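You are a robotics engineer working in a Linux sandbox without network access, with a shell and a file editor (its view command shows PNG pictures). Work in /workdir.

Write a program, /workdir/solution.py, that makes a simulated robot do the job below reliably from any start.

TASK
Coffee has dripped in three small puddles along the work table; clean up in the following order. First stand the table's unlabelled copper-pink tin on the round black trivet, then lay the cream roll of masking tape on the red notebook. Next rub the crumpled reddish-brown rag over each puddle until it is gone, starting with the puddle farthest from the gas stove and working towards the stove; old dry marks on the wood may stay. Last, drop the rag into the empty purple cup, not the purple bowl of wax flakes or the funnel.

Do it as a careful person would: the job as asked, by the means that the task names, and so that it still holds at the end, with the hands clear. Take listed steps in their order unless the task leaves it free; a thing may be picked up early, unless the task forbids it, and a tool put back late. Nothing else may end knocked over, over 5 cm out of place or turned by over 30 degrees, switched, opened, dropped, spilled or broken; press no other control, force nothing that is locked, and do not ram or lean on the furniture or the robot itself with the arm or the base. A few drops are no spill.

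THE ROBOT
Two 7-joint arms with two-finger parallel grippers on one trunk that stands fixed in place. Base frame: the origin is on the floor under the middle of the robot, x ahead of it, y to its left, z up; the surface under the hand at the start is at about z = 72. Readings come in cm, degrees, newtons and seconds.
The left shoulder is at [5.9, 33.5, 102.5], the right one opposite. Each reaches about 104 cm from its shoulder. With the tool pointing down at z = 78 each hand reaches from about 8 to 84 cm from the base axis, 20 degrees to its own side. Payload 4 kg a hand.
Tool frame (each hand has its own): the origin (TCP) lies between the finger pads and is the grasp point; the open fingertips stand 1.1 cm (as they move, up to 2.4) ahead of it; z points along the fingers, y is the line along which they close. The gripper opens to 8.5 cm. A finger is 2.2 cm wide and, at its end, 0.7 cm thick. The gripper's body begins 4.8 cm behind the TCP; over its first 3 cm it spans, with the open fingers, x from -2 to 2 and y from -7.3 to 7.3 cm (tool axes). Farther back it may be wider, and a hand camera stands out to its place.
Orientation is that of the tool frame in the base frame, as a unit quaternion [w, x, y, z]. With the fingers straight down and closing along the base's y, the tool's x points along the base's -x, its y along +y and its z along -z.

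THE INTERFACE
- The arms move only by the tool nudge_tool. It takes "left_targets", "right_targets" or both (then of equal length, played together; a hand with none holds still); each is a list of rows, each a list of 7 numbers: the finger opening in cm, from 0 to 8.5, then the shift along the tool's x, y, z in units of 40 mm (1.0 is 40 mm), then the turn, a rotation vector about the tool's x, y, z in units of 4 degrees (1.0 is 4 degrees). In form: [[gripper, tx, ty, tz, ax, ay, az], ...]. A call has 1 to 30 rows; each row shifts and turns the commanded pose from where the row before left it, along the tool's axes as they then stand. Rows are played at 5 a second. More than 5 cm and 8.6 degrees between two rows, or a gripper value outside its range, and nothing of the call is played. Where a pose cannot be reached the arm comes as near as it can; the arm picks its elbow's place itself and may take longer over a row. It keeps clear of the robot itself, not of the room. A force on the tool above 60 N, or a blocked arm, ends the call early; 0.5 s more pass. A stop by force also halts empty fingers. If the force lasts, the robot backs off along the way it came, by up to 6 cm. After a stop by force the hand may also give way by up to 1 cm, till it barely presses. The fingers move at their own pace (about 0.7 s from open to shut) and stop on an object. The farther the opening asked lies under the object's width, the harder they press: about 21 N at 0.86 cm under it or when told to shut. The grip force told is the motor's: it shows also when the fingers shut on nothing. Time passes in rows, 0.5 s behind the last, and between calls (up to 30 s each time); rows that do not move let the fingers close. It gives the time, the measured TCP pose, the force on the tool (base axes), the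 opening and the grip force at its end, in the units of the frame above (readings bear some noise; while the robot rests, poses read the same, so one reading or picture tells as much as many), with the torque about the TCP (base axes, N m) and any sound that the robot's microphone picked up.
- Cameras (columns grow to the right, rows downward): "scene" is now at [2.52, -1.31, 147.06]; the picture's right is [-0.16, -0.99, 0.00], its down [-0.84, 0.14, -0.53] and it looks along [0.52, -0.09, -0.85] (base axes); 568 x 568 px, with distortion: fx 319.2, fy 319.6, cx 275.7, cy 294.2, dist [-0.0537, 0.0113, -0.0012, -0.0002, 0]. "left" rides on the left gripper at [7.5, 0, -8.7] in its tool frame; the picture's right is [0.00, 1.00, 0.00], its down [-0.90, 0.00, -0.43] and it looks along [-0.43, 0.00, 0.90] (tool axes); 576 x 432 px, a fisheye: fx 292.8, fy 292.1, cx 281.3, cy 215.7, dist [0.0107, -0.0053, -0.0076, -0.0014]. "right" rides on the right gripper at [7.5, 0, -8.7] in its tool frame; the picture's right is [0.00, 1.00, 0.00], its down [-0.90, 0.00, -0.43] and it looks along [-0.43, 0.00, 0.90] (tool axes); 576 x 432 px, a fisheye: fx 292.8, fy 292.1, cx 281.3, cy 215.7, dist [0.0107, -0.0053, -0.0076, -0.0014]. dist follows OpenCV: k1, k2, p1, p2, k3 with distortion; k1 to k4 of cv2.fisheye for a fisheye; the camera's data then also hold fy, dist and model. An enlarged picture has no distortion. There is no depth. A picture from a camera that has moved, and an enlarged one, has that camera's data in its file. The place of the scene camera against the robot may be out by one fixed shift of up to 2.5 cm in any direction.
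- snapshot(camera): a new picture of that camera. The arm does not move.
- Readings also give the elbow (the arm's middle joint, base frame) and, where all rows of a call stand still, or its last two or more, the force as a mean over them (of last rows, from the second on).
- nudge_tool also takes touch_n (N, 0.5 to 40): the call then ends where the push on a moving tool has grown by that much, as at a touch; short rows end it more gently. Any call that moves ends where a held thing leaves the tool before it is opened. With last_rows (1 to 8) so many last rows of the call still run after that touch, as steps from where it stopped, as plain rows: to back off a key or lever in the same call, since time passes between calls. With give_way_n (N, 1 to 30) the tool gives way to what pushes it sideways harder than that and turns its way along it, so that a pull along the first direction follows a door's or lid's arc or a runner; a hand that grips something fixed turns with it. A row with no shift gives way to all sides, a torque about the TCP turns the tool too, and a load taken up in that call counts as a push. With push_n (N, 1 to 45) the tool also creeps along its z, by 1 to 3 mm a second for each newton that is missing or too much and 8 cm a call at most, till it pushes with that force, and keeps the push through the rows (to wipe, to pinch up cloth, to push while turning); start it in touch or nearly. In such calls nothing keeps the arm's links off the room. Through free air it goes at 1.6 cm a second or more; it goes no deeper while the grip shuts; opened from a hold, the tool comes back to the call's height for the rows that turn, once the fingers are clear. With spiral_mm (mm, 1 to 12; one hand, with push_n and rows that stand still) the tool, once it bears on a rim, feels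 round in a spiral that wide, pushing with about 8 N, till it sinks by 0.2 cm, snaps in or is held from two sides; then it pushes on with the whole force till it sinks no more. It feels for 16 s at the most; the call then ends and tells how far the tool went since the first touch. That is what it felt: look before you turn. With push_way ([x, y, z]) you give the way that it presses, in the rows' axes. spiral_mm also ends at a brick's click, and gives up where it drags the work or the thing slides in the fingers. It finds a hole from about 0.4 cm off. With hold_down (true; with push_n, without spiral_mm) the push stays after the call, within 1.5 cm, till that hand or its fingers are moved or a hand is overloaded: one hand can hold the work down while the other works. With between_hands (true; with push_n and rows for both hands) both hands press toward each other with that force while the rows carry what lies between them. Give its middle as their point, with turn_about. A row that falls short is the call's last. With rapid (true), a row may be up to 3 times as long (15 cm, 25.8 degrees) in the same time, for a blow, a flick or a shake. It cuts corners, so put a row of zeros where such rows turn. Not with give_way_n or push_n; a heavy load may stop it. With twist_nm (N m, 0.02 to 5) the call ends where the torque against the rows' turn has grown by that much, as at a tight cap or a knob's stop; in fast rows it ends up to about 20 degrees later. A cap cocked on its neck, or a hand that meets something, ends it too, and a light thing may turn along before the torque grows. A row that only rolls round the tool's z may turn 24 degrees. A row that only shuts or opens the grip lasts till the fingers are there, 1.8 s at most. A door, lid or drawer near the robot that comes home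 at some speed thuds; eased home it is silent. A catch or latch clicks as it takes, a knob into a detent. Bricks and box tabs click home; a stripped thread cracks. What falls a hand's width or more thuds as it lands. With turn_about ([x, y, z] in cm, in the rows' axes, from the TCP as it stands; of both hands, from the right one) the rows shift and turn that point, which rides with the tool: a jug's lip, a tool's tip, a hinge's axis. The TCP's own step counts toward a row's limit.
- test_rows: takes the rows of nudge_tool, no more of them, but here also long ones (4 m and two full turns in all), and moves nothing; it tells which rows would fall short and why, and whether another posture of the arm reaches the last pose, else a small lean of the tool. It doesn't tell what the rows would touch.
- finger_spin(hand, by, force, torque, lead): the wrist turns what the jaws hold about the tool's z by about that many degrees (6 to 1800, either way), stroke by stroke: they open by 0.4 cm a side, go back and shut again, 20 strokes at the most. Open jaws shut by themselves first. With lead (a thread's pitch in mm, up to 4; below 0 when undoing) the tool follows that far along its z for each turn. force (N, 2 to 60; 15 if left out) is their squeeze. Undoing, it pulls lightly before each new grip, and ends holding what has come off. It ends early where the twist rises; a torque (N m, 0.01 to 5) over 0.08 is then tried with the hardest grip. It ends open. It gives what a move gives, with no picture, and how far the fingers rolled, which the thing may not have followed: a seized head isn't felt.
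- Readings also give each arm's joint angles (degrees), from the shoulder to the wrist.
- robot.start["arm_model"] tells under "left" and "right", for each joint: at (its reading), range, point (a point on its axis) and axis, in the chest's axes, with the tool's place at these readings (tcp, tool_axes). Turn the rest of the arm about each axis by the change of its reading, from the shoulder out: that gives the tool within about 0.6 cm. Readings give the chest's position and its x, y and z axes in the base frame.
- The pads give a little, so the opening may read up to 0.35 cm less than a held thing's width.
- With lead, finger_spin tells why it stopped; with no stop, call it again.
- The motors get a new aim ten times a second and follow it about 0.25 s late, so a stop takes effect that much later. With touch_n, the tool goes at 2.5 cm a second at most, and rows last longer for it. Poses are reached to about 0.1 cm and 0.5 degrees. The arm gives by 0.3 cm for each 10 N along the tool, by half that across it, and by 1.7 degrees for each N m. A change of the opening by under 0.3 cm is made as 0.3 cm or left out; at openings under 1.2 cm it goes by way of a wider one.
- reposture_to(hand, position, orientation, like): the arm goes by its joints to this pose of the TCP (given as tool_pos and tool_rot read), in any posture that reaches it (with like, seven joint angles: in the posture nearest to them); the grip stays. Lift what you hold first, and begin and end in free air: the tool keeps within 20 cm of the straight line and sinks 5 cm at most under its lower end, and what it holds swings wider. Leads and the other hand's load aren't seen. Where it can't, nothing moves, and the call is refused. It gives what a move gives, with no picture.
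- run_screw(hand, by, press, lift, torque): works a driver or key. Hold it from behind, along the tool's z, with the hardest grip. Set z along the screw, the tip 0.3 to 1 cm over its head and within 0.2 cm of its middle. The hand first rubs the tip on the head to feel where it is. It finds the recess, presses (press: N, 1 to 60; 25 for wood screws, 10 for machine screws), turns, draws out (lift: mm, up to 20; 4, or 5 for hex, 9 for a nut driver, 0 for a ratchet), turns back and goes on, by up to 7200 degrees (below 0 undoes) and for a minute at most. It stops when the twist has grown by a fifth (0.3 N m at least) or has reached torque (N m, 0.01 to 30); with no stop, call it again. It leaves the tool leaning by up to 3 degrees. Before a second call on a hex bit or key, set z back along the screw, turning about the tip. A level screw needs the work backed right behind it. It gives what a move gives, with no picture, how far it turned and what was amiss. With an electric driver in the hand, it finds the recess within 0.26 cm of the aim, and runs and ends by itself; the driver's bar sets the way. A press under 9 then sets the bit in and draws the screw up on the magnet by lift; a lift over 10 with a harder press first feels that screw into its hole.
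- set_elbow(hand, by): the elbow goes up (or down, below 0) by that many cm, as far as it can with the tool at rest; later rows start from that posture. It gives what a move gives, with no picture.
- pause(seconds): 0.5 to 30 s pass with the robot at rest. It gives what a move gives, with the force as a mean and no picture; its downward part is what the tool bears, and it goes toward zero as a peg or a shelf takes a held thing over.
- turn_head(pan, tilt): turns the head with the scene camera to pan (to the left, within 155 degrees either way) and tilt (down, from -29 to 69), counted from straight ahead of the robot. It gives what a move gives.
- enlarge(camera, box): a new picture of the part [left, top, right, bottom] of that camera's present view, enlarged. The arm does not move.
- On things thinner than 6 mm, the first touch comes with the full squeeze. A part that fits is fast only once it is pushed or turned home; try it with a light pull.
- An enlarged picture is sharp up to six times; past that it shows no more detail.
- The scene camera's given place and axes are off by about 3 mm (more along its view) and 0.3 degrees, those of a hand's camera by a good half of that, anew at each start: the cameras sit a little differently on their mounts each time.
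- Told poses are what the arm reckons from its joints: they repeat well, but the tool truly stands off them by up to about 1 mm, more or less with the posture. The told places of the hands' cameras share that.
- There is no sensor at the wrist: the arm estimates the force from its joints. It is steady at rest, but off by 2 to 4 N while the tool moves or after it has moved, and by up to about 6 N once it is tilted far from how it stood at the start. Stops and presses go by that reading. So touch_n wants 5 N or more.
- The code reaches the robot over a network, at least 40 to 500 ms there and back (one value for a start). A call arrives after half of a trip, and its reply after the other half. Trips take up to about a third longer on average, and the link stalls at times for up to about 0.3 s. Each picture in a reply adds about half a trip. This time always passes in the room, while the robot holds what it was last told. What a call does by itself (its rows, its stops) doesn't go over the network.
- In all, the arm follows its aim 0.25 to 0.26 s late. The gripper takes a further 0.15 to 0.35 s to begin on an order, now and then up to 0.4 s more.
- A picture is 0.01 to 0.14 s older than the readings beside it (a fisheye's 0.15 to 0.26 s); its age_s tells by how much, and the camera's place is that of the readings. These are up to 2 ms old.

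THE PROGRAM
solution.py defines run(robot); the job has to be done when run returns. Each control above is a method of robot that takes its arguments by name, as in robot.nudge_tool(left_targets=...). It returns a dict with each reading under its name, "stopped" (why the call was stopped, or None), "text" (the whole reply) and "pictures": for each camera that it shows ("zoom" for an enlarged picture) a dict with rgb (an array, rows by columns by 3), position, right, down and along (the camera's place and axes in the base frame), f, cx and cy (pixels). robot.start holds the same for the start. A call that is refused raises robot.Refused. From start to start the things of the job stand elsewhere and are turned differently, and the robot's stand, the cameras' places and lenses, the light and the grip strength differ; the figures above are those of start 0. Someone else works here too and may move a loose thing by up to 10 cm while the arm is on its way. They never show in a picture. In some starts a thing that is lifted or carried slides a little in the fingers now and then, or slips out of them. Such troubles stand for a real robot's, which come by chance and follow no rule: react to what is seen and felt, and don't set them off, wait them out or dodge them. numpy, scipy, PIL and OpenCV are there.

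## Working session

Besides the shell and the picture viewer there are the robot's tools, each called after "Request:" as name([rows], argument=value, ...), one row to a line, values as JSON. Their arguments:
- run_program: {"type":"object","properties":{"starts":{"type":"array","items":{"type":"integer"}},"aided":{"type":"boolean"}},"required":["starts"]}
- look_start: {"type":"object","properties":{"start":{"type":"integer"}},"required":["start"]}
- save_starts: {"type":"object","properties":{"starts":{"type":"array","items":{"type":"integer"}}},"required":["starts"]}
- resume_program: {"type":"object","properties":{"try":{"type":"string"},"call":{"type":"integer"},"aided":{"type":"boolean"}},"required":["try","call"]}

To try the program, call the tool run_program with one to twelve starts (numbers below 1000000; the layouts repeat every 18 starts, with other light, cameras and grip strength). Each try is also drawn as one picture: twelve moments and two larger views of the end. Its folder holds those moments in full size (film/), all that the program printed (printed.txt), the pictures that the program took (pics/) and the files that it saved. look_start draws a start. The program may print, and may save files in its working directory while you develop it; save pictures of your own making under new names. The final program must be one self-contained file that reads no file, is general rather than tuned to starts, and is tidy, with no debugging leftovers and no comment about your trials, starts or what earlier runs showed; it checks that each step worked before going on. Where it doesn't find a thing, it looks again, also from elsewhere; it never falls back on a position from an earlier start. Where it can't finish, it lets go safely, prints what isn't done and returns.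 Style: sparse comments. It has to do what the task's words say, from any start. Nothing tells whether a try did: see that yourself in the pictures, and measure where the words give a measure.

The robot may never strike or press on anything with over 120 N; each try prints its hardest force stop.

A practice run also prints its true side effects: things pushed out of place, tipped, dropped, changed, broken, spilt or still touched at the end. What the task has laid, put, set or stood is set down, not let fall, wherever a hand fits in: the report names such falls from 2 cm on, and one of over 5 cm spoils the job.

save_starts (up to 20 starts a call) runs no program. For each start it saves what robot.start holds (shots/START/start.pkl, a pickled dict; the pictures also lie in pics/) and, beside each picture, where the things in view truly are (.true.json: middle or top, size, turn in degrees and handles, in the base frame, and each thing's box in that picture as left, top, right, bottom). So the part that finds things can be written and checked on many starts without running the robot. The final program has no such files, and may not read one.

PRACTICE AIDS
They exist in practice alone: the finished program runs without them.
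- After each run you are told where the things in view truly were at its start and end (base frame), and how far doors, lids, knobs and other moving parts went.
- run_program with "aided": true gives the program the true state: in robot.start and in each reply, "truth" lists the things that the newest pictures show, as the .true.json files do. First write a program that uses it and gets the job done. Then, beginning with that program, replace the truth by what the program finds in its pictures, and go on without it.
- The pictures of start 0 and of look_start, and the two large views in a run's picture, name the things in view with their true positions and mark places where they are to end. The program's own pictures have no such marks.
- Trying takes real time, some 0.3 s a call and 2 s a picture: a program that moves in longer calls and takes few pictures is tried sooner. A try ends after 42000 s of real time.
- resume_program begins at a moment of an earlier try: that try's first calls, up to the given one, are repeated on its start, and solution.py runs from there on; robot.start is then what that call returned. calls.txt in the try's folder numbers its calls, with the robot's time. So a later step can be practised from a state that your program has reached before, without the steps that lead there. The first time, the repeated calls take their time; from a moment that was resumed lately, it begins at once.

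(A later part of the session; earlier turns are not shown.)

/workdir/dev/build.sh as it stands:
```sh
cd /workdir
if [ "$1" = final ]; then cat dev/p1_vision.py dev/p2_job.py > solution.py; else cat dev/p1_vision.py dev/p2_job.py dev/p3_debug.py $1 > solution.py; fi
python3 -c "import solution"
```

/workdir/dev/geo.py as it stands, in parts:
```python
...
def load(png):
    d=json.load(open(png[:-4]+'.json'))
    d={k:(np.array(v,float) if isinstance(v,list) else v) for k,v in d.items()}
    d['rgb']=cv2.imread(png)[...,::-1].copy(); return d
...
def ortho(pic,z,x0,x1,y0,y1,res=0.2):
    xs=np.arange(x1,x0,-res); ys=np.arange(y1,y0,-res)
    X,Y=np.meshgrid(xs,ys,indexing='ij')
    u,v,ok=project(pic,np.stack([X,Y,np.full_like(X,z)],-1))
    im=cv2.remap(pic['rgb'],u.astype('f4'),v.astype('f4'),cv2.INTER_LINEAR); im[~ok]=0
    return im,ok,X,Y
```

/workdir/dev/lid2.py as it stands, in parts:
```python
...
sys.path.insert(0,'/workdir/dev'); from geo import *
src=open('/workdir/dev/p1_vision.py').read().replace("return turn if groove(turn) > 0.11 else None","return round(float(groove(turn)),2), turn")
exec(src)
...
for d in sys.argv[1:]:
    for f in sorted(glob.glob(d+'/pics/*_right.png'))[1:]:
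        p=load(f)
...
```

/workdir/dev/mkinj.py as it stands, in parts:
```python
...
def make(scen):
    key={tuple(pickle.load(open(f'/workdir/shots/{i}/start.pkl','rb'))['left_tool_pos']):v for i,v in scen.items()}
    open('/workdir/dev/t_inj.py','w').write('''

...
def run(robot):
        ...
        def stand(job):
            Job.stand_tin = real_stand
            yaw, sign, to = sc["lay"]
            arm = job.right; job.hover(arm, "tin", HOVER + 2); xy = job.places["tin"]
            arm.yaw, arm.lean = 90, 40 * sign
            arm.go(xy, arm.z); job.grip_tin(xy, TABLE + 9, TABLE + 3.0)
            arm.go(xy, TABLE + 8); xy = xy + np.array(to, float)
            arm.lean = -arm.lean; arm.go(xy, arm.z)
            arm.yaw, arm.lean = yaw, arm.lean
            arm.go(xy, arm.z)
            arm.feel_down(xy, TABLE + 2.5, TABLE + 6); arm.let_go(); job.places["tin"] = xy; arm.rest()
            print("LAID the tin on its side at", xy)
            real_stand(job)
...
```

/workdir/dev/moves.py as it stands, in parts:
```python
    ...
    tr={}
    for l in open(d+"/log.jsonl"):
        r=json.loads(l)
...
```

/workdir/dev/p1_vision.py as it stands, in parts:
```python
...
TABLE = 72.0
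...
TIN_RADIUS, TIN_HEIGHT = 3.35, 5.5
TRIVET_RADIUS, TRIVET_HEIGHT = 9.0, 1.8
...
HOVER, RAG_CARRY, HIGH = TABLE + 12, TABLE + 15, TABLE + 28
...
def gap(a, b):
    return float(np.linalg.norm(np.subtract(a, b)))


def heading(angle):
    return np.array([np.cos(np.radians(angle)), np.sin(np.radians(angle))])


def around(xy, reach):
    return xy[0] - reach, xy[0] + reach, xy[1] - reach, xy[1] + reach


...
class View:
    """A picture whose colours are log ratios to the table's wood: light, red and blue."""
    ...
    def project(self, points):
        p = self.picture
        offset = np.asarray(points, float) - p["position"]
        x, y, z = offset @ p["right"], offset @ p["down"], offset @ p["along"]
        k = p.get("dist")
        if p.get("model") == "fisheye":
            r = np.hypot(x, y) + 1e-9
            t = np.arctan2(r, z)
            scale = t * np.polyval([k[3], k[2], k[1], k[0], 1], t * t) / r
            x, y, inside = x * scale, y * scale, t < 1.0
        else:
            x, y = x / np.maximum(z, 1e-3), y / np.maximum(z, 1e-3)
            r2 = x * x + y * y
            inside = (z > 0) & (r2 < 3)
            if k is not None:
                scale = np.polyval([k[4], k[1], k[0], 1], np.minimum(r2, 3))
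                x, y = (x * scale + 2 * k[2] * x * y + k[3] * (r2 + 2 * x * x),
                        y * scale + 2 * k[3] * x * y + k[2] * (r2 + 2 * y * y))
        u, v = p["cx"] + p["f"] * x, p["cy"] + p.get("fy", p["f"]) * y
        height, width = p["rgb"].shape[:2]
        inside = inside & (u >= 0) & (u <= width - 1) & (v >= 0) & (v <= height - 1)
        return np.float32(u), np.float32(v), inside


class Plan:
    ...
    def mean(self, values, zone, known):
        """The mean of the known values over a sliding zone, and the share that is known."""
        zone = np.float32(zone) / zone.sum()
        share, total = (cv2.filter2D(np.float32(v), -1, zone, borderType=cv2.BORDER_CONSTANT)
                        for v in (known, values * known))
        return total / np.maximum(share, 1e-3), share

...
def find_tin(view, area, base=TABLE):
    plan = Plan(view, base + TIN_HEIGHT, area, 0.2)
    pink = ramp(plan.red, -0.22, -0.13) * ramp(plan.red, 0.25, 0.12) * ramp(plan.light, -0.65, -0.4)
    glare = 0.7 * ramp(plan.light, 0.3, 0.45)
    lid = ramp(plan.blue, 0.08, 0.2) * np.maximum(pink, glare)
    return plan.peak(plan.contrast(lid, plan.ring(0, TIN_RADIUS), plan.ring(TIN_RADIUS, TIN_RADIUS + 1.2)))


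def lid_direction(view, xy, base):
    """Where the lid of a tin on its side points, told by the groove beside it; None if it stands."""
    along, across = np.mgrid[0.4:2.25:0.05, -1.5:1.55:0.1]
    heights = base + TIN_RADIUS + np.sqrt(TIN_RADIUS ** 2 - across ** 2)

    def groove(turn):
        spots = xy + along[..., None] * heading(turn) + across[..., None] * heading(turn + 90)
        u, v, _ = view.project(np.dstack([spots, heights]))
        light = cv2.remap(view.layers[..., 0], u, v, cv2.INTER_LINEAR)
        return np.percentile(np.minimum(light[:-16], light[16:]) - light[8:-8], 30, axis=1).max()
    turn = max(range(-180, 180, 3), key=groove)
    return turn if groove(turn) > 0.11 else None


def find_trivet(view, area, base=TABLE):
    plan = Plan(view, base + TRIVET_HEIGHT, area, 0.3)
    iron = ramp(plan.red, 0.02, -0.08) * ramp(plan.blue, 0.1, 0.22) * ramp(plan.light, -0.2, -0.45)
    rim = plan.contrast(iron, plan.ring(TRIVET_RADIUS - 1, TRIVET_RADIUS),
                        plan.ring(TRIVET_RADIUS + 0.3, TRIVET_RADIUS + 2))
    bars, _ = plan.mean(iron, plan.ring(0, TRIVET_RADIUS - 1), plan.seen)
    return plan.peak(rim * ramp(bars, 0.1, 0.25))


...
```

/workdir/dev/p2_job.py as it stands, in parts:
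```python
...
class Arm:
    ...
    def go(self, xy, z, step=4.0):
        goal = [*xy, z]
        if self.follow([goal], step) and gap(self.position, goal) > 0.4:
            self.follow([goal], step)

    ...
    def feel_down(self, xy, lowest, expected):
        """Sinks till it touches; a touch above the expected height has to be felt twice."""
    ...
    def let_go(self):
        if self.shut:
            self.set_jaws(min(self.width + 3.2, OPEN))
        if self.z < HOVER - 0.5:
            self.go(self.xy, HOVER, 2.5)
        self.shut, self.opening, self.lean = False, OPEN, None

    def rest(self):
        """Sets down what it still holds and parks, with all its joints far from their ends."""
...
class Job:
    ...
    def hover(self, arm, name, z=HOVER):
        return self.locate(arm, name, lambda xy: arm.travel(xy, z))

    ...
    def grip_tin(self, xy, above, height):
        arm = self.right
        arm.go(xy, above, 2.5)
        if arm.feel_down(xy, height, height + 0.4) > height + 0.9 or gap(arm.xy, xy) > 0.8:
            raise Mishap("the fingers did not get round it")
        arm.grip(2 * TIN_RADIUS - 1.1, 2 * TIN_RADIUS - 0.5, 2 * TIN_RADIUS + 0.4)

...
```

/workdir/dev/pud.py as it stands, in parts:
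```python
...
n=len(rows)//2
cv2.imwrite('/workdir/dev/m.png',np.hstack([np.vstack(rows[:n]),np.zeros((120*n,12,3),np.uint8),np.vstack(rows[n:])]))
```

Request:
run_program(starts=[0,7,11,19], aided=true)

```text
start 0: the program ran to its end; ended at 248 s after 143 calls; force stops 0; side effects: empty rose tipped; picture: runs/019_start0/film.png
truly, at the start (base frame, cm): empty tin middle [38.0, -3.0, 74.7], turned -90.0 degrees; trivet top [33.6, -41.2, 73.8], turned -164.0 degrees; masking tape roll middle [38.0, 20.0, 72.9], turned -90.0 degrees; notebook middle [68.8, 1.0, 72.3], turned -76.0 degrees; rag middle [55.0, 15.1, 72.8], its own corners [[50.5, 18.7, 72.5], [51.6, 11.7, 72.0], [59.0, 11.6, 72.5], [59.1, 18.4, 72.6]], 62% lying open; plastic cup middle [53.6, 30.9, 74.8], turned 169.0 degrees; tin lid middle [38.0, -3.0, 76.9], turned -90.0 degrees; fresh tissue middle [62.9, -25.0, 72.1], its own corners [[58.1, -19.5, 72.1], [57.0, -29.4, 72.0], [67.3, -30.5, 72.0], [68.2, -20.6, 72.0]], 100% lying open; spoon middle [64.0, -13.5, 72.9], turned 6.0 degrees; strip of masking tape middle [41.9, 21.3, 72.9], turned 108.0 degrees; tin lid middle [79.5, -25.0, 76.9], turned -50.0 degrees; notebook cover middle [68.8, 1.0, 72.6], turned to -0.0 degrees (shut 0.0, open 178.0); crumpled tissue middle [65.5, 37.4, 72.9], its own corners [[62.8, 41.0, 72.6], [63.4, 34.7, 72.0], [68.2, 34.4, 72.0], [67.6, 39.9, 72.1]], 61% lying open; empty tin middle [79.5, -25.0, 74.7], turned -50.0 degrees; scale power button middle [75.7, 21.7, 74.4], slid to -0.0 (shut 0.0, open 0.1); scale tare button middle [76.0, 20.0, 74.4], slid to -0.0 (shut 0.0, open 0.1)
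truly, at the end (base frame, cm): empty tin middle [42.1, -3.0, 75.3], turned -171.0 degrees; trivet top [33.6, -41.2, 73.8], turned -164.0 degrees; masking tape roll middle [38.0, 20.0, 72.9], turned -90.0 degrees; notebook middle [68.8, 1.0, 72.3], turned -76.0 degrees; rag middle [55.0, 15.1, 72.8], its own corners [[50.5, 18.7, 72.5], [51.6, 11.7, 72.0], [59.0, 11.6, 72.5], [59.1, 18.4, 72.6]], 62% lying open; plastic cup middle [53.6, 30.9, 74.8], turned 169.0 degrees; trivet middle [33.6, -41.2, 72.9], turned -164.0 degrees; strip of masking tape middle [41.9, 21.3, 72.9], turned 108.0 degrees; crumpled tissue middle [65.5, 37.4, 72.9], its own corners [[62.8, 41.0, 72.6], [63.4, 34.7, 72.0], [68.2, 34.4, 72.0], [67.6, 39.9, 72.1]], 61% lying open; tape label middle [53.0, -60.2, 72.2], turned -99.0 degrees; tape label middle [56.2, -60.2, 72.3], turned -86.0 degrees; fresh tissue middle [62.9, -25.0, 72.1], its own corners [[58.1, -19.5, 72.1], [57.0, -29.4, 72.0], [67.3, -30.5, 72.0], [68.2, -20.6, 72.0]], 100% lying open; tape label middle [59.4, -60.2, 72.2], turned -79.0 degrees; tongs middle [71.5, -52.5, 73.5], turned 4.0 degrees; lighter middle [74.4, 41.8, 72.6], turned -60.0 degrees; scale power button middle [75.7, 21.7, 74.4], slid to -0.0 (shut 0.0, open 0.1)
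truly, parts that move: notebook cover turns from 0 (shut) to 178 (open) degrees: -0 at the start, -0 to -0 on the way, -0 at the end; scale power button slides from 0 (shut) to 1 (open) mm: -0 at the start, -0 to -0 on the way, -0 at the end; scale tare button slides from 0 (shut) to 1 (open) mm: -0 at the start, -0 to -0 on the way, -0 at the end
Stopped, as practice ends here. Not done: tin on the trivet, tape on the notebook, puddles wiped, rag in the cup, last check

start 7: the program ran to its end; ended at 239 s after 142 calls; force stops 0; side effects: empty rose tipped; picture: runs/019_start7/film.png
truly, at the start (base frame, cm): empty tin middle [38.0, -8.0, 74.7], turned -90.0 degrees; trivet top [39.8, -33.2, 73.8], turned -154.0 degrees; masking tape roll middle [38.0, 15.0, 72.9], turned -90.0 degrees; notebook middle [68.8, -4.0, 72.3], turned -76.0 degrees; rag middle [55.0, 10.1, 72.8], its own corners [[50.5, 13.7, 72.5], [51.6, 6.7, 72.0], [59.0, 6.6, 72.5], [59.1, 13.4, 72.6]], 62% lying open; plastic cup middle [54.2, 32.0, 74.8], turned -136.0 degrees; tin lid middle [38.0, -8.0, 76.9], turned -90.0 degrees; trivet middle [39.8, -33.2, 72.9], turned -154.0 degrees; strip of masking tape middle [41.9, 16.3, 72.9], turned 108.0 degrees; fresh tissue middle [62.9, -30.0, 72.1], its own corners [[58.1, -24.5, 72.1], [57.0, -34.4, 72.0], [67.3, -35.5, 72.0], [68.2, -25.6, 72.0]], 100% lying open; spoon middle [64.0, -18.5, 72.9], turned 6.0 degrees; crumpled tissue middle [65.5, 32.4, 72.9], its own corners [[62.8, 36.0, 72.6], [63.4, 29.7, 72.0], [68.2, 29.4, 72.0], [67.6, 34.9, 72.1]], 61% lying open; notebook cover middle [68.8, -4.0, 72.6], turned to -0.0 degrees (shut 0.0, open 178.0); tin lid middle [79.5, -30.0, 76.9], turned -50.0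 degrees; scale power button middle [75.7, 16.7, 74.4], slid to -0.0 (shut 0.0, open 0.1); scale tare button middle [76.0, 15.0, 74.4], slid to -0.0 (shut 0.0, open 0.1)
truly, at the end (base frame, cm): empty tin middle [41.4, -9.7, 75.3], turned -161.0 degrees; trivet top [39.8, -33.2, 73.8], turned -154.0 degrees; masking tape roll middle [38.0, 15.0, 72.9], turned -90.0 degrees; notebook middle [68.8, -4.0, 72.3], turned -76.0 degrees; rag middle [55.0, 10.1, 72.8], its own corners [[50.5, 13.7, 72.5], [51.6, 6.7, 72.0], [59.0, 6.6, 72.5], [59.1, 13.4, 72.6]], 62% lying open; plastic cup middle [54.2, 32.0, 74.8], turned -136.0 degrees; trivet middle [39.8, -33.2, 72.9], turned -154.0 degrees; strip of masking tape middle [41.9, 16.3, 72.9], turned 108.0 degrees; crumpled tissue middle [65.5, 32.4, 72.9], its own corners [[62.8, 36.0, 72.6], [63.4, 29.7, 72.0], [68.2, 29.4, 72.0], [67.6, 34.9, 72.1]], 61% lying open; fresh tissue middle [62.9, -30.0, 72.1], its own corners [[58.1, -24.5, 72.1], [57.0, -34.4, 72.0], [67.3, -35.5, 72.0], [68.2, -25.6, 72.0]], 100% lying open; tape label middle [53.0, -65.2, 72.2], turned -99.0 degrees; tape label middle [56.2, -65.2, 72.3], turned -86.0 degrees; tape label middle [59.4, -65.2, 72.2], turned -79.0 degrees; lighter middle [74.4, 36.8, 72.6], turned -60.0 degrees; tin lid middle [41.0, -7.5, 75.3], turned -161.0 degrees; tongs middle [71.5, -57.5, 73.5], turned 4.0 degrees
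truly, parts that move: notebook cover turns from 0 (shut) to 178 (open) degrees: -0 at the start, -0 to -0 on the way, -0 at the end; scale power button slides from 0 (shut) to 1 (open) mm: -0 at the start, -0 to -0 on the way, -0 at the end; scale tare button slides from 0 (shut) to 1 (open) mm: -0 at the start, -0 to -0 on the way, -0 at the end; scale light button slides from 0 (shut) to 1 (open) mm: -0 at the start, -0 to -0 on the way, -0 at the end
Stopped, as practice ends here. Not done: tin on the trivet, tape on the notebook, puddles wiped, rag in the cup, last check

start 11: the program ran to its end; ended at 252 s after 144 calls; force stops 0; side effects: empty rose tipped; picture: runs/019_start11/film.png
truly, at the start (base frame, cm): empty tin middle [33.0, -13.0, 74.7], turned -90.0 degrees; trivet top [28.2, -39.5, 73.8], turned -164.0 degrees; masking tape roll middle [33.0, 10.0, 72.9], turned -90.0 degrees; notebook middle [63.8, -9.0, 72.3], turned -76.0 degrees; rag middle [50.0, 5.1, 72.8], its own corners [[45.5, 8.7, 72.5], [46.6, 1.7, 72.0], [54.0, 1.6, 72.5], [54.0, 8.4, 72.6]], 62% lying open; plastic cup middle [53.8, 38.3, 74.8], turned -89.0 degrees; tin lid middle [33.0, -13.0, 76.9], turned -90.0 degrees; spoon middle [59.0, -23.5, 72.9], turned 6.0 degrees; crumpled tissue middle [60.5, 27.4, 72.9], its own corners [[57.8, 31.0, 72.6], [58.4, 24.7, 72.0], [63.2, 24.4, 72.0], [62.6, 29.9, 72.1]], 61% lying open; strip of masking tape middle [36.9, 11.3, 72.9], turned 108.0 degrees; scale power button middle [70.7, 11.7, 74.4], slid to -0.0 (shut 0.0, open 0.1); fresh tissue middle [57.9, -35.0, 72.1], its own corners [[53.0, -29.5, 72.1], [52.0, -39.4, 72.0], [62.3, -40.5, 72.0], [63.2, -30.6, 72.0]], 100% lying open; scale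 tare button middle [71.0, 10.0, 74.4], slid to -0.0 (shut 0.0, open 0.1); scale light button middle [71.2, 8.3, 74.4], slid to -0.0 (shut 0.0, open 0.1); notebook cover middle [63.8, -9.0, 72.6], turned to -0.0 degrees (shut 0.0, open 178.0); wooden stick middle [78.4, 20.3, 76.5], turned -108.0 degrees
truly, at the end (base frame, cm): empty tin middle [43.4, -14.4, 75.3], turned -161.0 degrees; trivet top [28.2, -39.5, 73.8], turned -164.0 degrees; masking tape roll middle [33.0, 10.0, 72.9], turned -90.0 degrees; notebook middle [63.8, -9.0, 72.3], turned -76.0 degrees; rag middle [50.0, 5.1, 72.8], its own corners [[45.5, 8.7, 72.5], [46.6, 1.7, 72.0], [54.0, 1.6, 72.5], [54.0, 8.4, 72.6]], 62% lying open; plastic cup middle [53.8, 38.3, 74.8], turned -89.0 degrees; trivet middle [28.2, -39.5, 72.9], turned -164.0 degrees; fresh tissue middle [57.9, -35.0, 72.1], its own corners [[53.0, -29.5, 72.1], [52.0, -39.4, 72.0], [62.3, -40.5, 72.0], [63.2, -30.6, 72.0]], 100% lying open; crumpled tissue middle [60.5, 27.4, 72.9], its own corners [[57.8, 31.0, 72.6], [58.4, 24.7, 72.0], [63.2, 24.4, 72.0], [62.6, 29.9, 72.1]], 61% lying open; spoon middle [59.0, -23.5, 72.9], turned 6.0 degrees; tin lid middle [42.9, -12.2, 75.3], turned -161.0 degrees; strip of masking tape middle [36.9, 11.3, 72.9], turned 108.0 degrees; lighter middle [69.4, 31.8, 72.6], turned -60.0 degrees; tin lid middle [74.5, -35.0, 76.9], turned -50.0 degrees; tin lid middle [70.5, 39.6, 72.6], turned -90.0 degrees; probe thermometer middle [75.1, 48.0, 72.8], turned 22.0 degrees
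truly, parts that move: scale power button slides from 0 (shut) to 1 (open) mm: -0 at the start, -0 to -0 on the way, -0 at the end; scale tare button slides from 0 (shut) to 1 (open) mm: -0 at the start, -0 to -0 on the way, -0 at the end; scale light button slides from 0 (shut) to 1 (open) mm: -0 at the start, -0 to -0 on the way, -0 at the end; notebook cover turns from 0 (shut) to 178 (open) degrees: -0 at the start, -0 to -0 on the way, -0 at the end
Stopped, as practice ends here. Not done: tin on the trivet, tape on the notebook, puddles wiped, rag in the cup, last check

start 19: the program ran to its end; ended at 275 s after 142 calls; force stops 0; side effects: empty rose tipped; picture: runs/019_start19/film.png
truly, at the start (base frame, cm): empty tin middle [33.0, -3.0, 74.7], turned -90.0 degrees; trivet top [32.3, -24.5, 73.8], turned -152.0 degrees; masking tape roll middle [33.0, 20.0, 72.9], turned -90.0 degrees; notebook middle [63.8, 1.0, 72.3], turned -76.0 degrees; rag middle [50.0, 15.1, 72.8], its own corners [[45.5, 18.7, 72.5], [46.6, 11.7, 72.0], [54.0, 11.6, 72.5], [54.1, 18.4, 72.6]], 62% lying open; plastic cup middle [48.7, 37.0, 74.8], turned -64.0 degrees; crumpled tissue middle [60.5, 37.4, 72.9], its own corners [[57.8, 41.0, 72.6], [58.4, 34.7, 72.0], [63.2, 34.4, 72.0], [62.6, 39.9, 72.1]], 61% lying open; tin lid middle [33.0, -3.0, 76.9], turned -90.0 degrees; lighter middle [69.4, 41.8, 72.6], turned -60.0 degrees; strip of masking tape middle [36.9, 21.3, 72.9], turned 108.0 degrees; trivet middle [32.3, -24.5, 72.9], turned -152.0 degrees; tin lid middle [70.5, 49.6, 72.6], turned -90.0 degrees; spoon middle [59.0, -13.5, 72.9], turned 6.0 degrees; fresh tissue middle [57.9, -25.0, 72.1], its own corners [[53.1, -19.5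, 72.1], [52.0, -29.4, 72.0], [62.3, -30.5, 72.0], [63.2, -20.6, 72.0]], 100% lying open; wooden stick middle [78.6, 37.8, 76.5], turned -148.0 degrees; probe thermometer middle [75.1, 58.0, 72.8], turned 22.0 degrees
truly, at the end (base frame, cm): empty tin middle [40.9, -4.0, 75.3], turned -168.0 degrees; trivet top [32.3, -24.5, 73.8], turned -152.0 degrees; masking tape roll middle [33.0, 20.0, 72.9], turned -90.0 degrees; notebook middle [63.8, 1.0, 72.3], turned -76.0 degrees; rag middle [50.0, 15.1, 72.8], its own corners [[45.5, 18.7, 72.5], [46.6, 11.7, 72.0], [54.0, 11.6, 72.5], [54.1, 18.4, 72.6]], 62% lying open; plastic cup middle [48.7, 37.0, 74.8], turned -64.0 degrees; strip of masking tape middle [36.9, 21.3, 72.9], turned 108.0 degrees; crumpled tissue middle [60.5, 37.4, 72.9], its own corners [[57.8, 41.0, 72.6], [58.4, 34.7, 72.0], [63.2, 34.4, 72.0], [62.6, 39.9, 72.1]], 61% lying open; trivet middle [32.3, -24.5, 72.9], turned -152.0 degrees; fresh tissue middle [57.9, -25.0, 72.1], its own corners [[53.1, -19.5, 72.1], [52.0, -29.4, 72.0], [62.3, -30.5, 72.0], [63.2, -20.6, 72.0]], 100% lying open; tape label middle [48.0, -60.2, 72.2], turned -99.0 degrees; tape label middle [51.2, -60.2, 72.3], turned -86.0 degrees; tape label middle [54.4, -60.2, 72.2], turned -79.0 degrees; tongs middle [66.5, -52.5, 73.5], turned 4.0 degrees; lighter middle [69.4, 41.8, 72.6], turned -60.0 degrees; lighter button middle [71.7, 39.0, 72.6], slid to -0.0 (shut 0.0, open 0.4)
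truly, parts that move: scale power button slides from 0 (shut) to 1 (open) mm: -0 at the start, -0 to -0 on the way, -0 at the end; scale tare button slides from 0 (shut) to 1 (open) mm: -0 at the start, -0 to -0 on the way, -0 at the end; notebook cover turns from 0 (shut) to 178 (open) degrees: -0 at the start, -0 to -0 on the way, -0 at the end; lighter button slides from 0 (shut) to 4 (open) mm: -0 at the start, -0 to -0 on the way, -0 at the end
Stopped, as practice ends here. Not done: tin on the trivet, tape on the notebook, puddles wiped, rag in the cup, last check
```

```bash
cd /workdir && cat > dev/lidset.py <<'E'
import sys,glob,json,pickle,numpy as np,cv2
sys.path.insert(0,'/workdir/dev'); from geo import *
exec(open('/workdir/dev/p1_vision.py').read())
data=[]
for d in sorted(glob.glob('runs/009*')+glob.glob('runs/01*')):
    try: log=[json.loads(l) for l in open(d+'/log.jsonl')]
    except FileNotFoundError: continue
    log=[e for e in log if e['cam']==['right']]
    fs=sorted(glob.glob(d+'/pics/*_right.png'))[1:]
    if len(fs)!=len(log): print('skip',d,len(fs),len(log)); continue
    told={int(l.split()[1]):float(l.split()[4]) for l in open(d+'/detail.txt') if l.startswith('LID')} if '019' in d else {}
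    last=None
    for f,e in zip(fs,log):
        p=load(f)
        if not 92.5<p['position'][2]<98: continue
        v=View(p); c=np.array(p['position'][:2])+[7.5,0]; base=TABLE
        t=find_trivet(v,around(c,12))
        if t.score>0.45 and gap(t.xy,c)<6: base=TABLE+TRIVET_HEIGHT
        h=find_tin(v,around(c,8),base)
        if h.score<0.45 or gap(h.xy,c)>2.2: continue
        lid=None; b=None
        if e['truth']:
            near=lambda n:[np.array(t['centre']) for t in e['truth'] if t['name']==n and gap(t['centre'][:2],h.xy)<5]
            B,L=near('empty tin'),near('tin lid')
            if not B: continue
            b=B[0]
            if b[2]-base>3.1:
                lid=told.get(e['n'], np.degrees(np.arctan2(*(L[0]-b)[1::-1])) if L else last)
                if lid is None: continue
                last=lid
        data.append(dict(f=f,xy=h.xy,score=h.score,base=base,lid=lid,true=b))
pickle.dump(data,open('dev/lidset.pkl','wb'))
print(len(data), sum(d['lid'] is not None for d in data))
ims=[]
for d in [d for d in data if '019' in d['f'] and d['lid'] is not None]:
    p=load(d['f']); x,y=d['xy']
    im=ortho(p,d['base']+6.2,x-5,x+5,y-5,y+5,0.08)[0][:120,:120,::-1].copy()
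    cv2.putText(im,f"{(d['lid']+180)%360-180:.0f} {d['score']:.2f}",(2,12),0,.4,(255,255,255),1); ims.append(im)
while len(ims)%10: ims.append(np.zeros_like(ims[0]))
cv2.imwrite('dev/m.png',np.vstack([np.hstack(ims[i:i+10]) for i in range(0,len(ims),10)]))
print('pos err lying',np.round(np.percentile([gap(d['xy'],d['true'][:2]) for d in data if d['lid'] is not None],[50,90,100]),2))
print('score standing',np.round(np.percentile([d['score'] for d in data if d['lid'] is None],[0,2,5,50]),2),'lying',np.round(np.percentile([d['score'] for d in data if d['lid'] is not None],[0,50,100]),2))
E
python3 dev/lidset.py
```

```text
198 86
pos err lying [0.32 0.49 0.82]
score standing [0.92 0.92 0.93 0.95] lying [0.68 0.72 0.78]
```

View /workdir/dev/m.png

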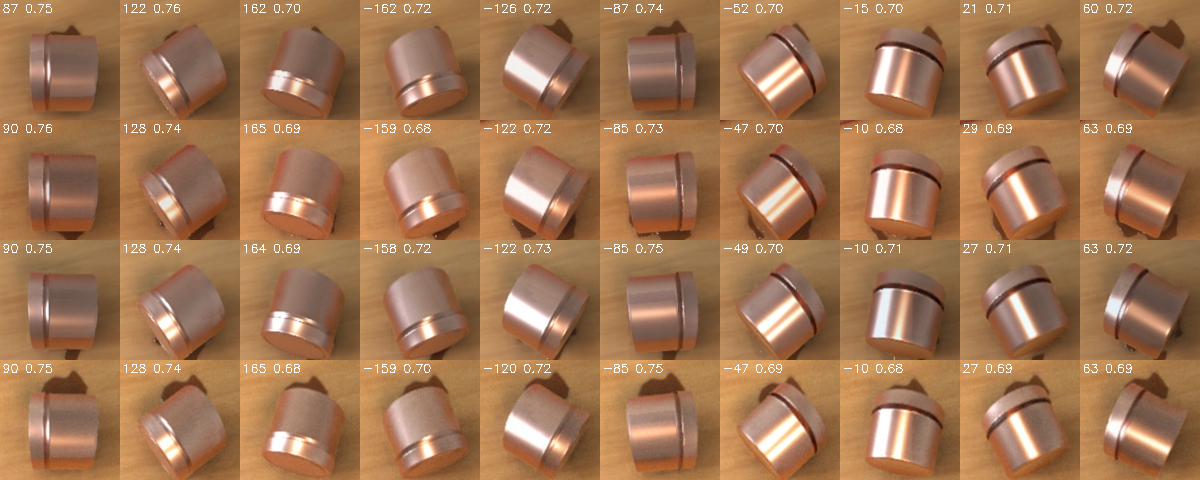

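```bash
cd /workdir && cat > dev/lid3.py <<'E'
import sys,pickle,numpy as np,cv2
sys.path.insert(0,'/workdir/dev'); from geo import *
exec(open('/workdir/dev/p1_vision.py').read())
data=pickle.load(open('dev/lidset.pkl','rb'))
for d in data: d['v']=View(load(d['f']))
def f(view,xy,base,k,W,pct,g):
    along, across = np.mgrid[-1.8:2.2:0.1, -W:W+0.05:0.1]
    heights = base + TIN_RADIUS + np.sqrt(TIN_RADIUS ** 2 - across ** 2)
    def groove(turn):
        spots = xy + along[..., None] * heading(turn) + across[..., None] * heading(turn + 90)
        u, v, _ = view.project(np.dstack([spots, heights]))
        light = cv2.remap(view.layers[..., 0], u, v, cv2.INTER_LINEAR)
        steps = abs(light[g:] - light[:-g])
        steps = steps.mean(axis=1) if pct is None else np.percentile(steps,pct,axis=1)
        s = along[g:,0]-0.05*g
        return steps[s > 0.7].max() - k*steps[s < 0.3].mean()
    turn = max(range(-180, 180, 3), key=groove)
    return turn, groove(turn)
for k,W,pct,g in [(2,1.5,None,2),(4,1.5,None,2),(4,1.8,None,2),(6,1.8,None,2),(4,1.8,50,2),(4,1.8,None,3),(4,2.1,None,2)]:
    R=[(d,*f(d['v'],d['xy'],d['base'],k,W,pct,g)) for d in data]
    up=np.array([s for d,t,s in R if d['lid'] is None]); ly=np.array([s for d,t,s in R if d['lid'] is not None])
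    err=np.array([abs((t-d['lid']+180)%360-180) for d,t,s in R if d['lid'] is not None])
    print((k,W,pct,g),'standing max',np.round(np.sort(up)[-3:],3),'lying min',np.round(np.sort(ly)[:3],3),'err',np.round(np.percentile(err,[50,90,100])), (err>15).sum())
E
python3 dev/lid3.py
```

```text
(2, 1.5, None, 2) standing max [0.175 0.217 0.223] lying min [0.003 0.21  0.227] err [0. 4. 9.] 0
(4, 1.5, None, 2) standing max [0.158 0.196 0.2  ] lying min [-0.006  0.184  0.211] err [0. 4. 9.] 0
(4, 1.8, None, 2) standing max [0.202 0.256 0.267] lying min [0.    0.201 0.226] err [ 0.  4. 81.] 1
(6, 1.8, None, 2) standing max [0.181 0.234 0.244] lying min [-0.014  0.176  0.207] err [ 0.  4. 81.] 1
(4, 1.8, 50, 2) standing max [0.134 0.138 0.144] lying min [-0.003  0.166  0.175] err [ 1.  4. 12.] 0
(4, 1.8, None, 3) standing max [0.204 0.272 0.288] lying min [-0.004  0.225  0.262] err [ 1.  4. 12.] 0
(4, 2.1, None, 2) standing max [0.238 0.292 0.301] lying min [0.013 0.207 0.234] err [ 1.  4. 81.] 1
```

```bash
cd /workdir && cat >> dev/lid3.py <<'E'
print()
R=[(d,*f(d['v'],d['xy'],d['base'],3,1.5,None,2)) for d in data]
for d,t,s in R:
    if (d['lid'] is None and s>0.08) or (d['lid'] is not None and s<0.22): print(d['f'],d['lid'],t,round(s,2),round(d['score'],2),d['true'],d['xy'].round(1))
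E
sed -i 's/^for k,W,pct,g in .*/for k,W,pct,g in []:/' dev/lid3.py; python3 dev/lid3.py
```

```text
runs/010_start14/pics/005_right.png None -21 0.1 0.94 [ 43.  -13.   74.7] [ 42.8 -13. ]
runs/010_start14/pics/021_right.png None -36 0.21 0.96 [ 46.9 -44.6  76.5] [ 46.8 -44.6]
runs/011_start18/pics/006_right.png None 18 0.09 0.94 [38.  -3.  74.7] [38.1 -3. ]
runs/011_start18/pics/023_right.png None -27 0.11 0.94 [ 33.7 -41.3  76.5] [ 33.8 -41.3]
runs/011_start19/pics/005_right.png None -27 0.14 0.94 [33.  -3.  74.7] [33.  -3.1]
runs/011_start20/pics/006_right.png None -24 0.09 0.94 [38.  -8.  74.7] [38.1 -8.1]
runs/011_start20/pics/023_right.png None 3 0.08 0.96 [ 44.  -49.4  76.5] [ 44.  -49.6]
runs/011_start21/pics/006_right.png None -42 0.15 0.94 [ 33.  -13.   74.7] [ 32.9 -13. ]
runs/011_start21/pics/022_right.png None -24 0.09 0.95 [ 32.4 -39.5  76.5] [ 32.2 -39.4]
runs/011_start22/pics/024_right.png None -24 0.11 0.96 [ 40.3 -36.6  76.5] [ 40.  -36.8]
runs/011_start24/pics/009_right.png None -30 0.08 0.95 [ 38.  -13.   74.7] [ 37.8 -12.8]
runs/011_start24/pics/025_right.png None -27 0.12 0.93 [ 39.8 -39.4  76.5] [ 39.6 -39.2]
runs/011_start25/pics/006_right.png None -30 0.11 0.95 [38.  -8.  74.7] [38.1 -8.1]
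runs/011_start25/pics/022_right.png None -30 0.17 0.94 [ 39.8 -33.4  76.5] [ 39.9 -33.4]
runs/011_start26/pics/006_right.png None -30 0.09 0.96 [ 38.  -13.   74.7] [ 37.9 -13.1]
runs/011_start26/pics/023_right.png None -30 0.15 0.96 [ 45.2 -46.9  76.5] [ 45.1 -47.1]
runs/011_start27/pics/006_right.png None 9 0.09 0.95 [ 33.  -13.   74.7] [ 33.2 -13.1]
runs/011_start27/pics/022_right.png None -27 0.12 0.95 [ 39.7 -43.9  76.5] [ 39.7 -44. ]
runs/011_start33/pics/006_right.png None -30 0.1 0.95 [38.  -8.  74.7] [38.2 -8. ]
runs/011_start34/pics/006_right.png None -39 0.15 0.95 [ 38.  -13.   74.7] [ 38.1 -13. ]
runs/011_start34/pics/023_right.png None -30 0.11 0.95 [ 36.4 -52.6  76.5] [ 36.4 -52.6]
runs/014_start0/pics/007_right.png None -33 0.14 0.96 None [38.2 -3. ]
runs/014_start0/pics/023_right.png None -30 0.16 0.95 None [ 33.7 -41.2]
runs/014_start100/pics/007_right.png None -30 0.12 0.95 None [ 38.  -13.1]
runs/014_start100/pics/023_right.png None -30 0.1 0.97 None [ 35.  -35.8]
runs/014_start102/pics/023_right.png None -27 0.12 0.95 None [ 40.2 -47.3]
runs/014_start19/pics/007_right.png None -24 0.1 0.96 None [33. -3.]
runs/014_start25/pics/007_right.png None -24 0.08 0.95 None [38. -8.]
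runs/014_start25/pics/023_right.png None -30 0.16 0.96 None [ 39.9 -33.3]
runs/014_start25/pics/141_right.png None -27 0.15 0.96 None [ 39.8 -33.3]
runs/016_start0/pics/007_right.png None -33 0.14 0.95 [38.  -3.  74.7] [38.1 -3.1]
runs/016_start14/pics/007_right.png None -33 0.16 0.93 [ 43.  -13.   74.7] [ 42.9 -13.1]
runs/016_start14/pics/026_right.png None -27 0.09 0.93 [ 45.3 -32.3  74.7] [ 45.2 -32.3]
runs/016_start14/pics/041_right.png None -36 0.21 0.97 [ 47.  -44.7  76.5] [ 47.  -44.7]
runs/016_start2/pics/042_right.png 0.0 9 -0.0 0.75 [ 42.3 -43.1  76.5] [ 43.1 -42.8]
runs/017_start0/pics/007_right.png None -33 0.12 0.97 [38.  -3.  74.7] [38.1 -3. ]
runs/017_start0/pics/040_right.png None -33 0.14 0.94 [ 33.8 -41.1  76.5] [ 33.9 -41.1]
runs/017_start18/pics/041_right.png None -24 0.09 0.93 [ 33.6 -41.3  76.5] [ 33.6 -41.3]
runs/017_start19/pics/007_right.png None 0 0.08 0.96 [33.  -3.  74.7] [32.9 -3. ]
runs/017_start21/pics/007_right.png None -39 0.15 0.96 [ 33.  -13.   74.7] [ 32.9 -12.9]
runs/017_start21/pics/043_right.png None -27 0.11 0.98 [ 32.4 -39.5  76.5] [ 32.2 -39.4]
runs/017_start22/pics/042_right.png None 0 0.09 0.95 [ 40.1 -36.6  76.5] [ 39.8 -36.8]
runs/017_start24/pics/007_right.png None -36 0.15 0.94 [ 38.  -13.   74.7] [ 37.8 -12.7]
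runs/017_start24/pics/027_right.png None -30 0.09 0.94 [ 38.  -17.8  74.7] [ 37.8 -17.7]
runs/017_start24/pics/043_right.png None -30 0.14 0.93 [ 39.8 -39.6  76.5] [ 39.6 -39.4]
runs/017_start25/pics/007_right.png None -3 0.08 0.95 [38.  -8.  74.7] [38.1 -8. ]
runs/017_start25/pics/041_right.png None -30 0.15 0.93 [ 39.9 -33.3  76.5] [ 39.9 -33.4]
runs/017_start3/pics/007_right.png None -39 0.14 0.94 [ 33.  -13.   74.7] [ 33. -13.]
runs/017_start3/pics/043_right.png None -30 0.11 0.93 [ 32.4 -39.2  76.5] [ 32.3 -39.1]
runs/017_start6/pics/040_right.png None -27 0.11 0.93 [ 39.4 -39.5  76.5] [ 39.4 -39.4]
runs/018_start0/pics/007_right.png None -30 0.13 0.97 [38.  -3.  74.7] [38.2 -3. ]
runs/018_start0/pics/065_right.png None -30 0.16 0.96 [ 33.6 -41.2  76.5] [ 33.7 -41.1]
runs/018_start1/pics/059_right.png None -27 0.08 0.95 [33.4 -6.5 74.7] [33.1 -6.5]
runs/018_start3/pics/007_right.png None -39 0.14 0.94 [ 33.  -13.   74.7] [ 33. -13.]
runs/018_start4/pics/007_right.png None -27 0.1 0.95 [ 38.  -13.   74.7] [ 37.9 -13.1]
runs/018_start6/pics/052_right.png None 3 0.1 0.94 [ 39.8 -39.5  76.5] [ 39.8 -39.3]
runs/019_start19/pics/007_right.png None -21 0.1 0.95 [33.  -3.  74.7] [33. -3.]
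runs/019_start7/pics/072_right.png -159.14554196042167 -159 0.2 0.7 [41.4 -9.5 75.3] [41.6 -9.6]
```

```bash
cd /workdir && python3 - <<'E'
s=open('dev/p1_vision.py').read()
old=s[s.index("def lid_direction("):s.index("def find_trivet(")]
new='''def lid_direction(view, xy, base):
    """Where the lid of a tin on its side points, told by the groove beside it; None if it stands."""
    if find_tin(view, around(xy, 8), base).score > 0.86:
        return None
    along, across = np.mgrid[-1.8:1.95:0.1, -1.5:1.55:0.1]
    heights = base + TIN_RADIUS + np.sqrt(TIN_RADIUS ** 2 - across ** 2)

    def groove(turn):
        spots = xy + along[..., None] * heading(turn) + across[..., None] * heading(turn + 90)
        u, v, _ = view.project(np.dstack([spots, heights]))
        light = cv2.remap(view.layers[..., 0], u, v, cv2.INTER_LINEAR)
        steps, at = abs(light[2:] - light[:-2]).mean(axis=1), along[1:-1, 0]
        return steps[at > 0.7].max() - 3 * steps[at < 0.3].mean()
    turn = max(range(-180, 180, 3), key=groove)
    return turn if groove(turn) > 0.12 else None


'''
open('dev/p1_vision.py','w').write(s.replace(old,new))
E
cat > dev/lid4.py <<'E'
import sys,pickle,numpy as np,cv2
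sys.path.insert(0,'/workdir/dev'); from geo import *
src=open('/workdir/dev/p1_vision.py').read()
exec(src.replace("return turn if groove(turn) > 0.12 else None","return turn, groove(turn)").replace(".score > 0.86",".score > 2"))
data=[d for d in pickle.load(open('dev/lidset.pkl','rb')) if '016_start2/pics/042' not in d['f']]
R=[(d,*lid_direction(View(load(d['f'])),d['xy'],d['base'])) for d in data]
up=np.array([s for d,t,s in R if d['lid'] is None]); ly=np.array([s for d,t,s in R if d['lid'] is not None])
err=np.array([abs((t-d['lid']+180)%360-180) for d,t,s in R if d['lid'] is not None])
print('standing max',np.round(np.sort(up)[-3:],3),'lying min',np.round(np.sort(ly)[:3],3),'err',np.round(np.percentile(err,[50,90,100])))
E
python3 dev/lid4.py
python3 - <<'E'
s=open('/workdir/dev/mkinj.py').read()
a=s.index("            yaw, sign, to = sc"); b=s.index('            print("LAID')
s=s[:a]+'''            turns, to = sc["lay"]
            arm = job.right; job.hover(arm, "tin", HOVER + 2); xy = job.places["tin"]
            arm.yaw, arm.lean = -90, -40
            arm.go(xy, arm.z); job.grip_tin(xy, TABLE + 9, TABLE + 3.0)
            arm.go(xy, TABLE + 8)
            arm.lean = 45; arm.go(xy, arm.z)
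            arm.feel_down(xy, TABLE + 2.5, TABLE + 6); arm.let_go(); job.places["tin"] = xy; arm.rest()
            job.hover(arm, "tin", HOVER + 2); xy = job.places["tin"]
            arm.yaw = -90
            arm.go(xy, arm.z); job.grip_tin(xy, TABLE + 9, TABLE + 4.0)
            arm.go(xy, arm.z + 3); xy = np.array(to, float)
            for t in turns: arm.yaw += t; arm.go(xy, arm.z)
            arm.feel_down(xy, TABLE + 2.5, TABLE + 6); arm.let_go(); job.places["tin"] = xy
            if arm.yaw < -120: arm.yaw = -90; arm.go(xy, arm.z)
            arm.rest()
'''+s[b:]
open('/workdir/dev/mkinj.py','w').write(s)
import sys; sys.path.insert(0,'/workdir/dev')
import mkinj
sc={0:([90],(37,-20)), 4:([-90,-70],(36,-18)), 7:([-90],(40,-16)), 11:([-90,-90],(32,-22)), 3:([45],(33,-24)), 19:([-90,-45],(33,-8)), 5:([90],(31,-24)), 2:([-45],(42,-33))}
mkinj.make({k:dict(only_tin=1,lay=v) for k,v in sc.items()})
E
cd /workdir; bash dev/build.sh dev/t_inj.py
```

```text
standing max [0.067 0.081 0.081] lying min [0.197 0.22  0.22 ] err [0. 3. 9.]
```

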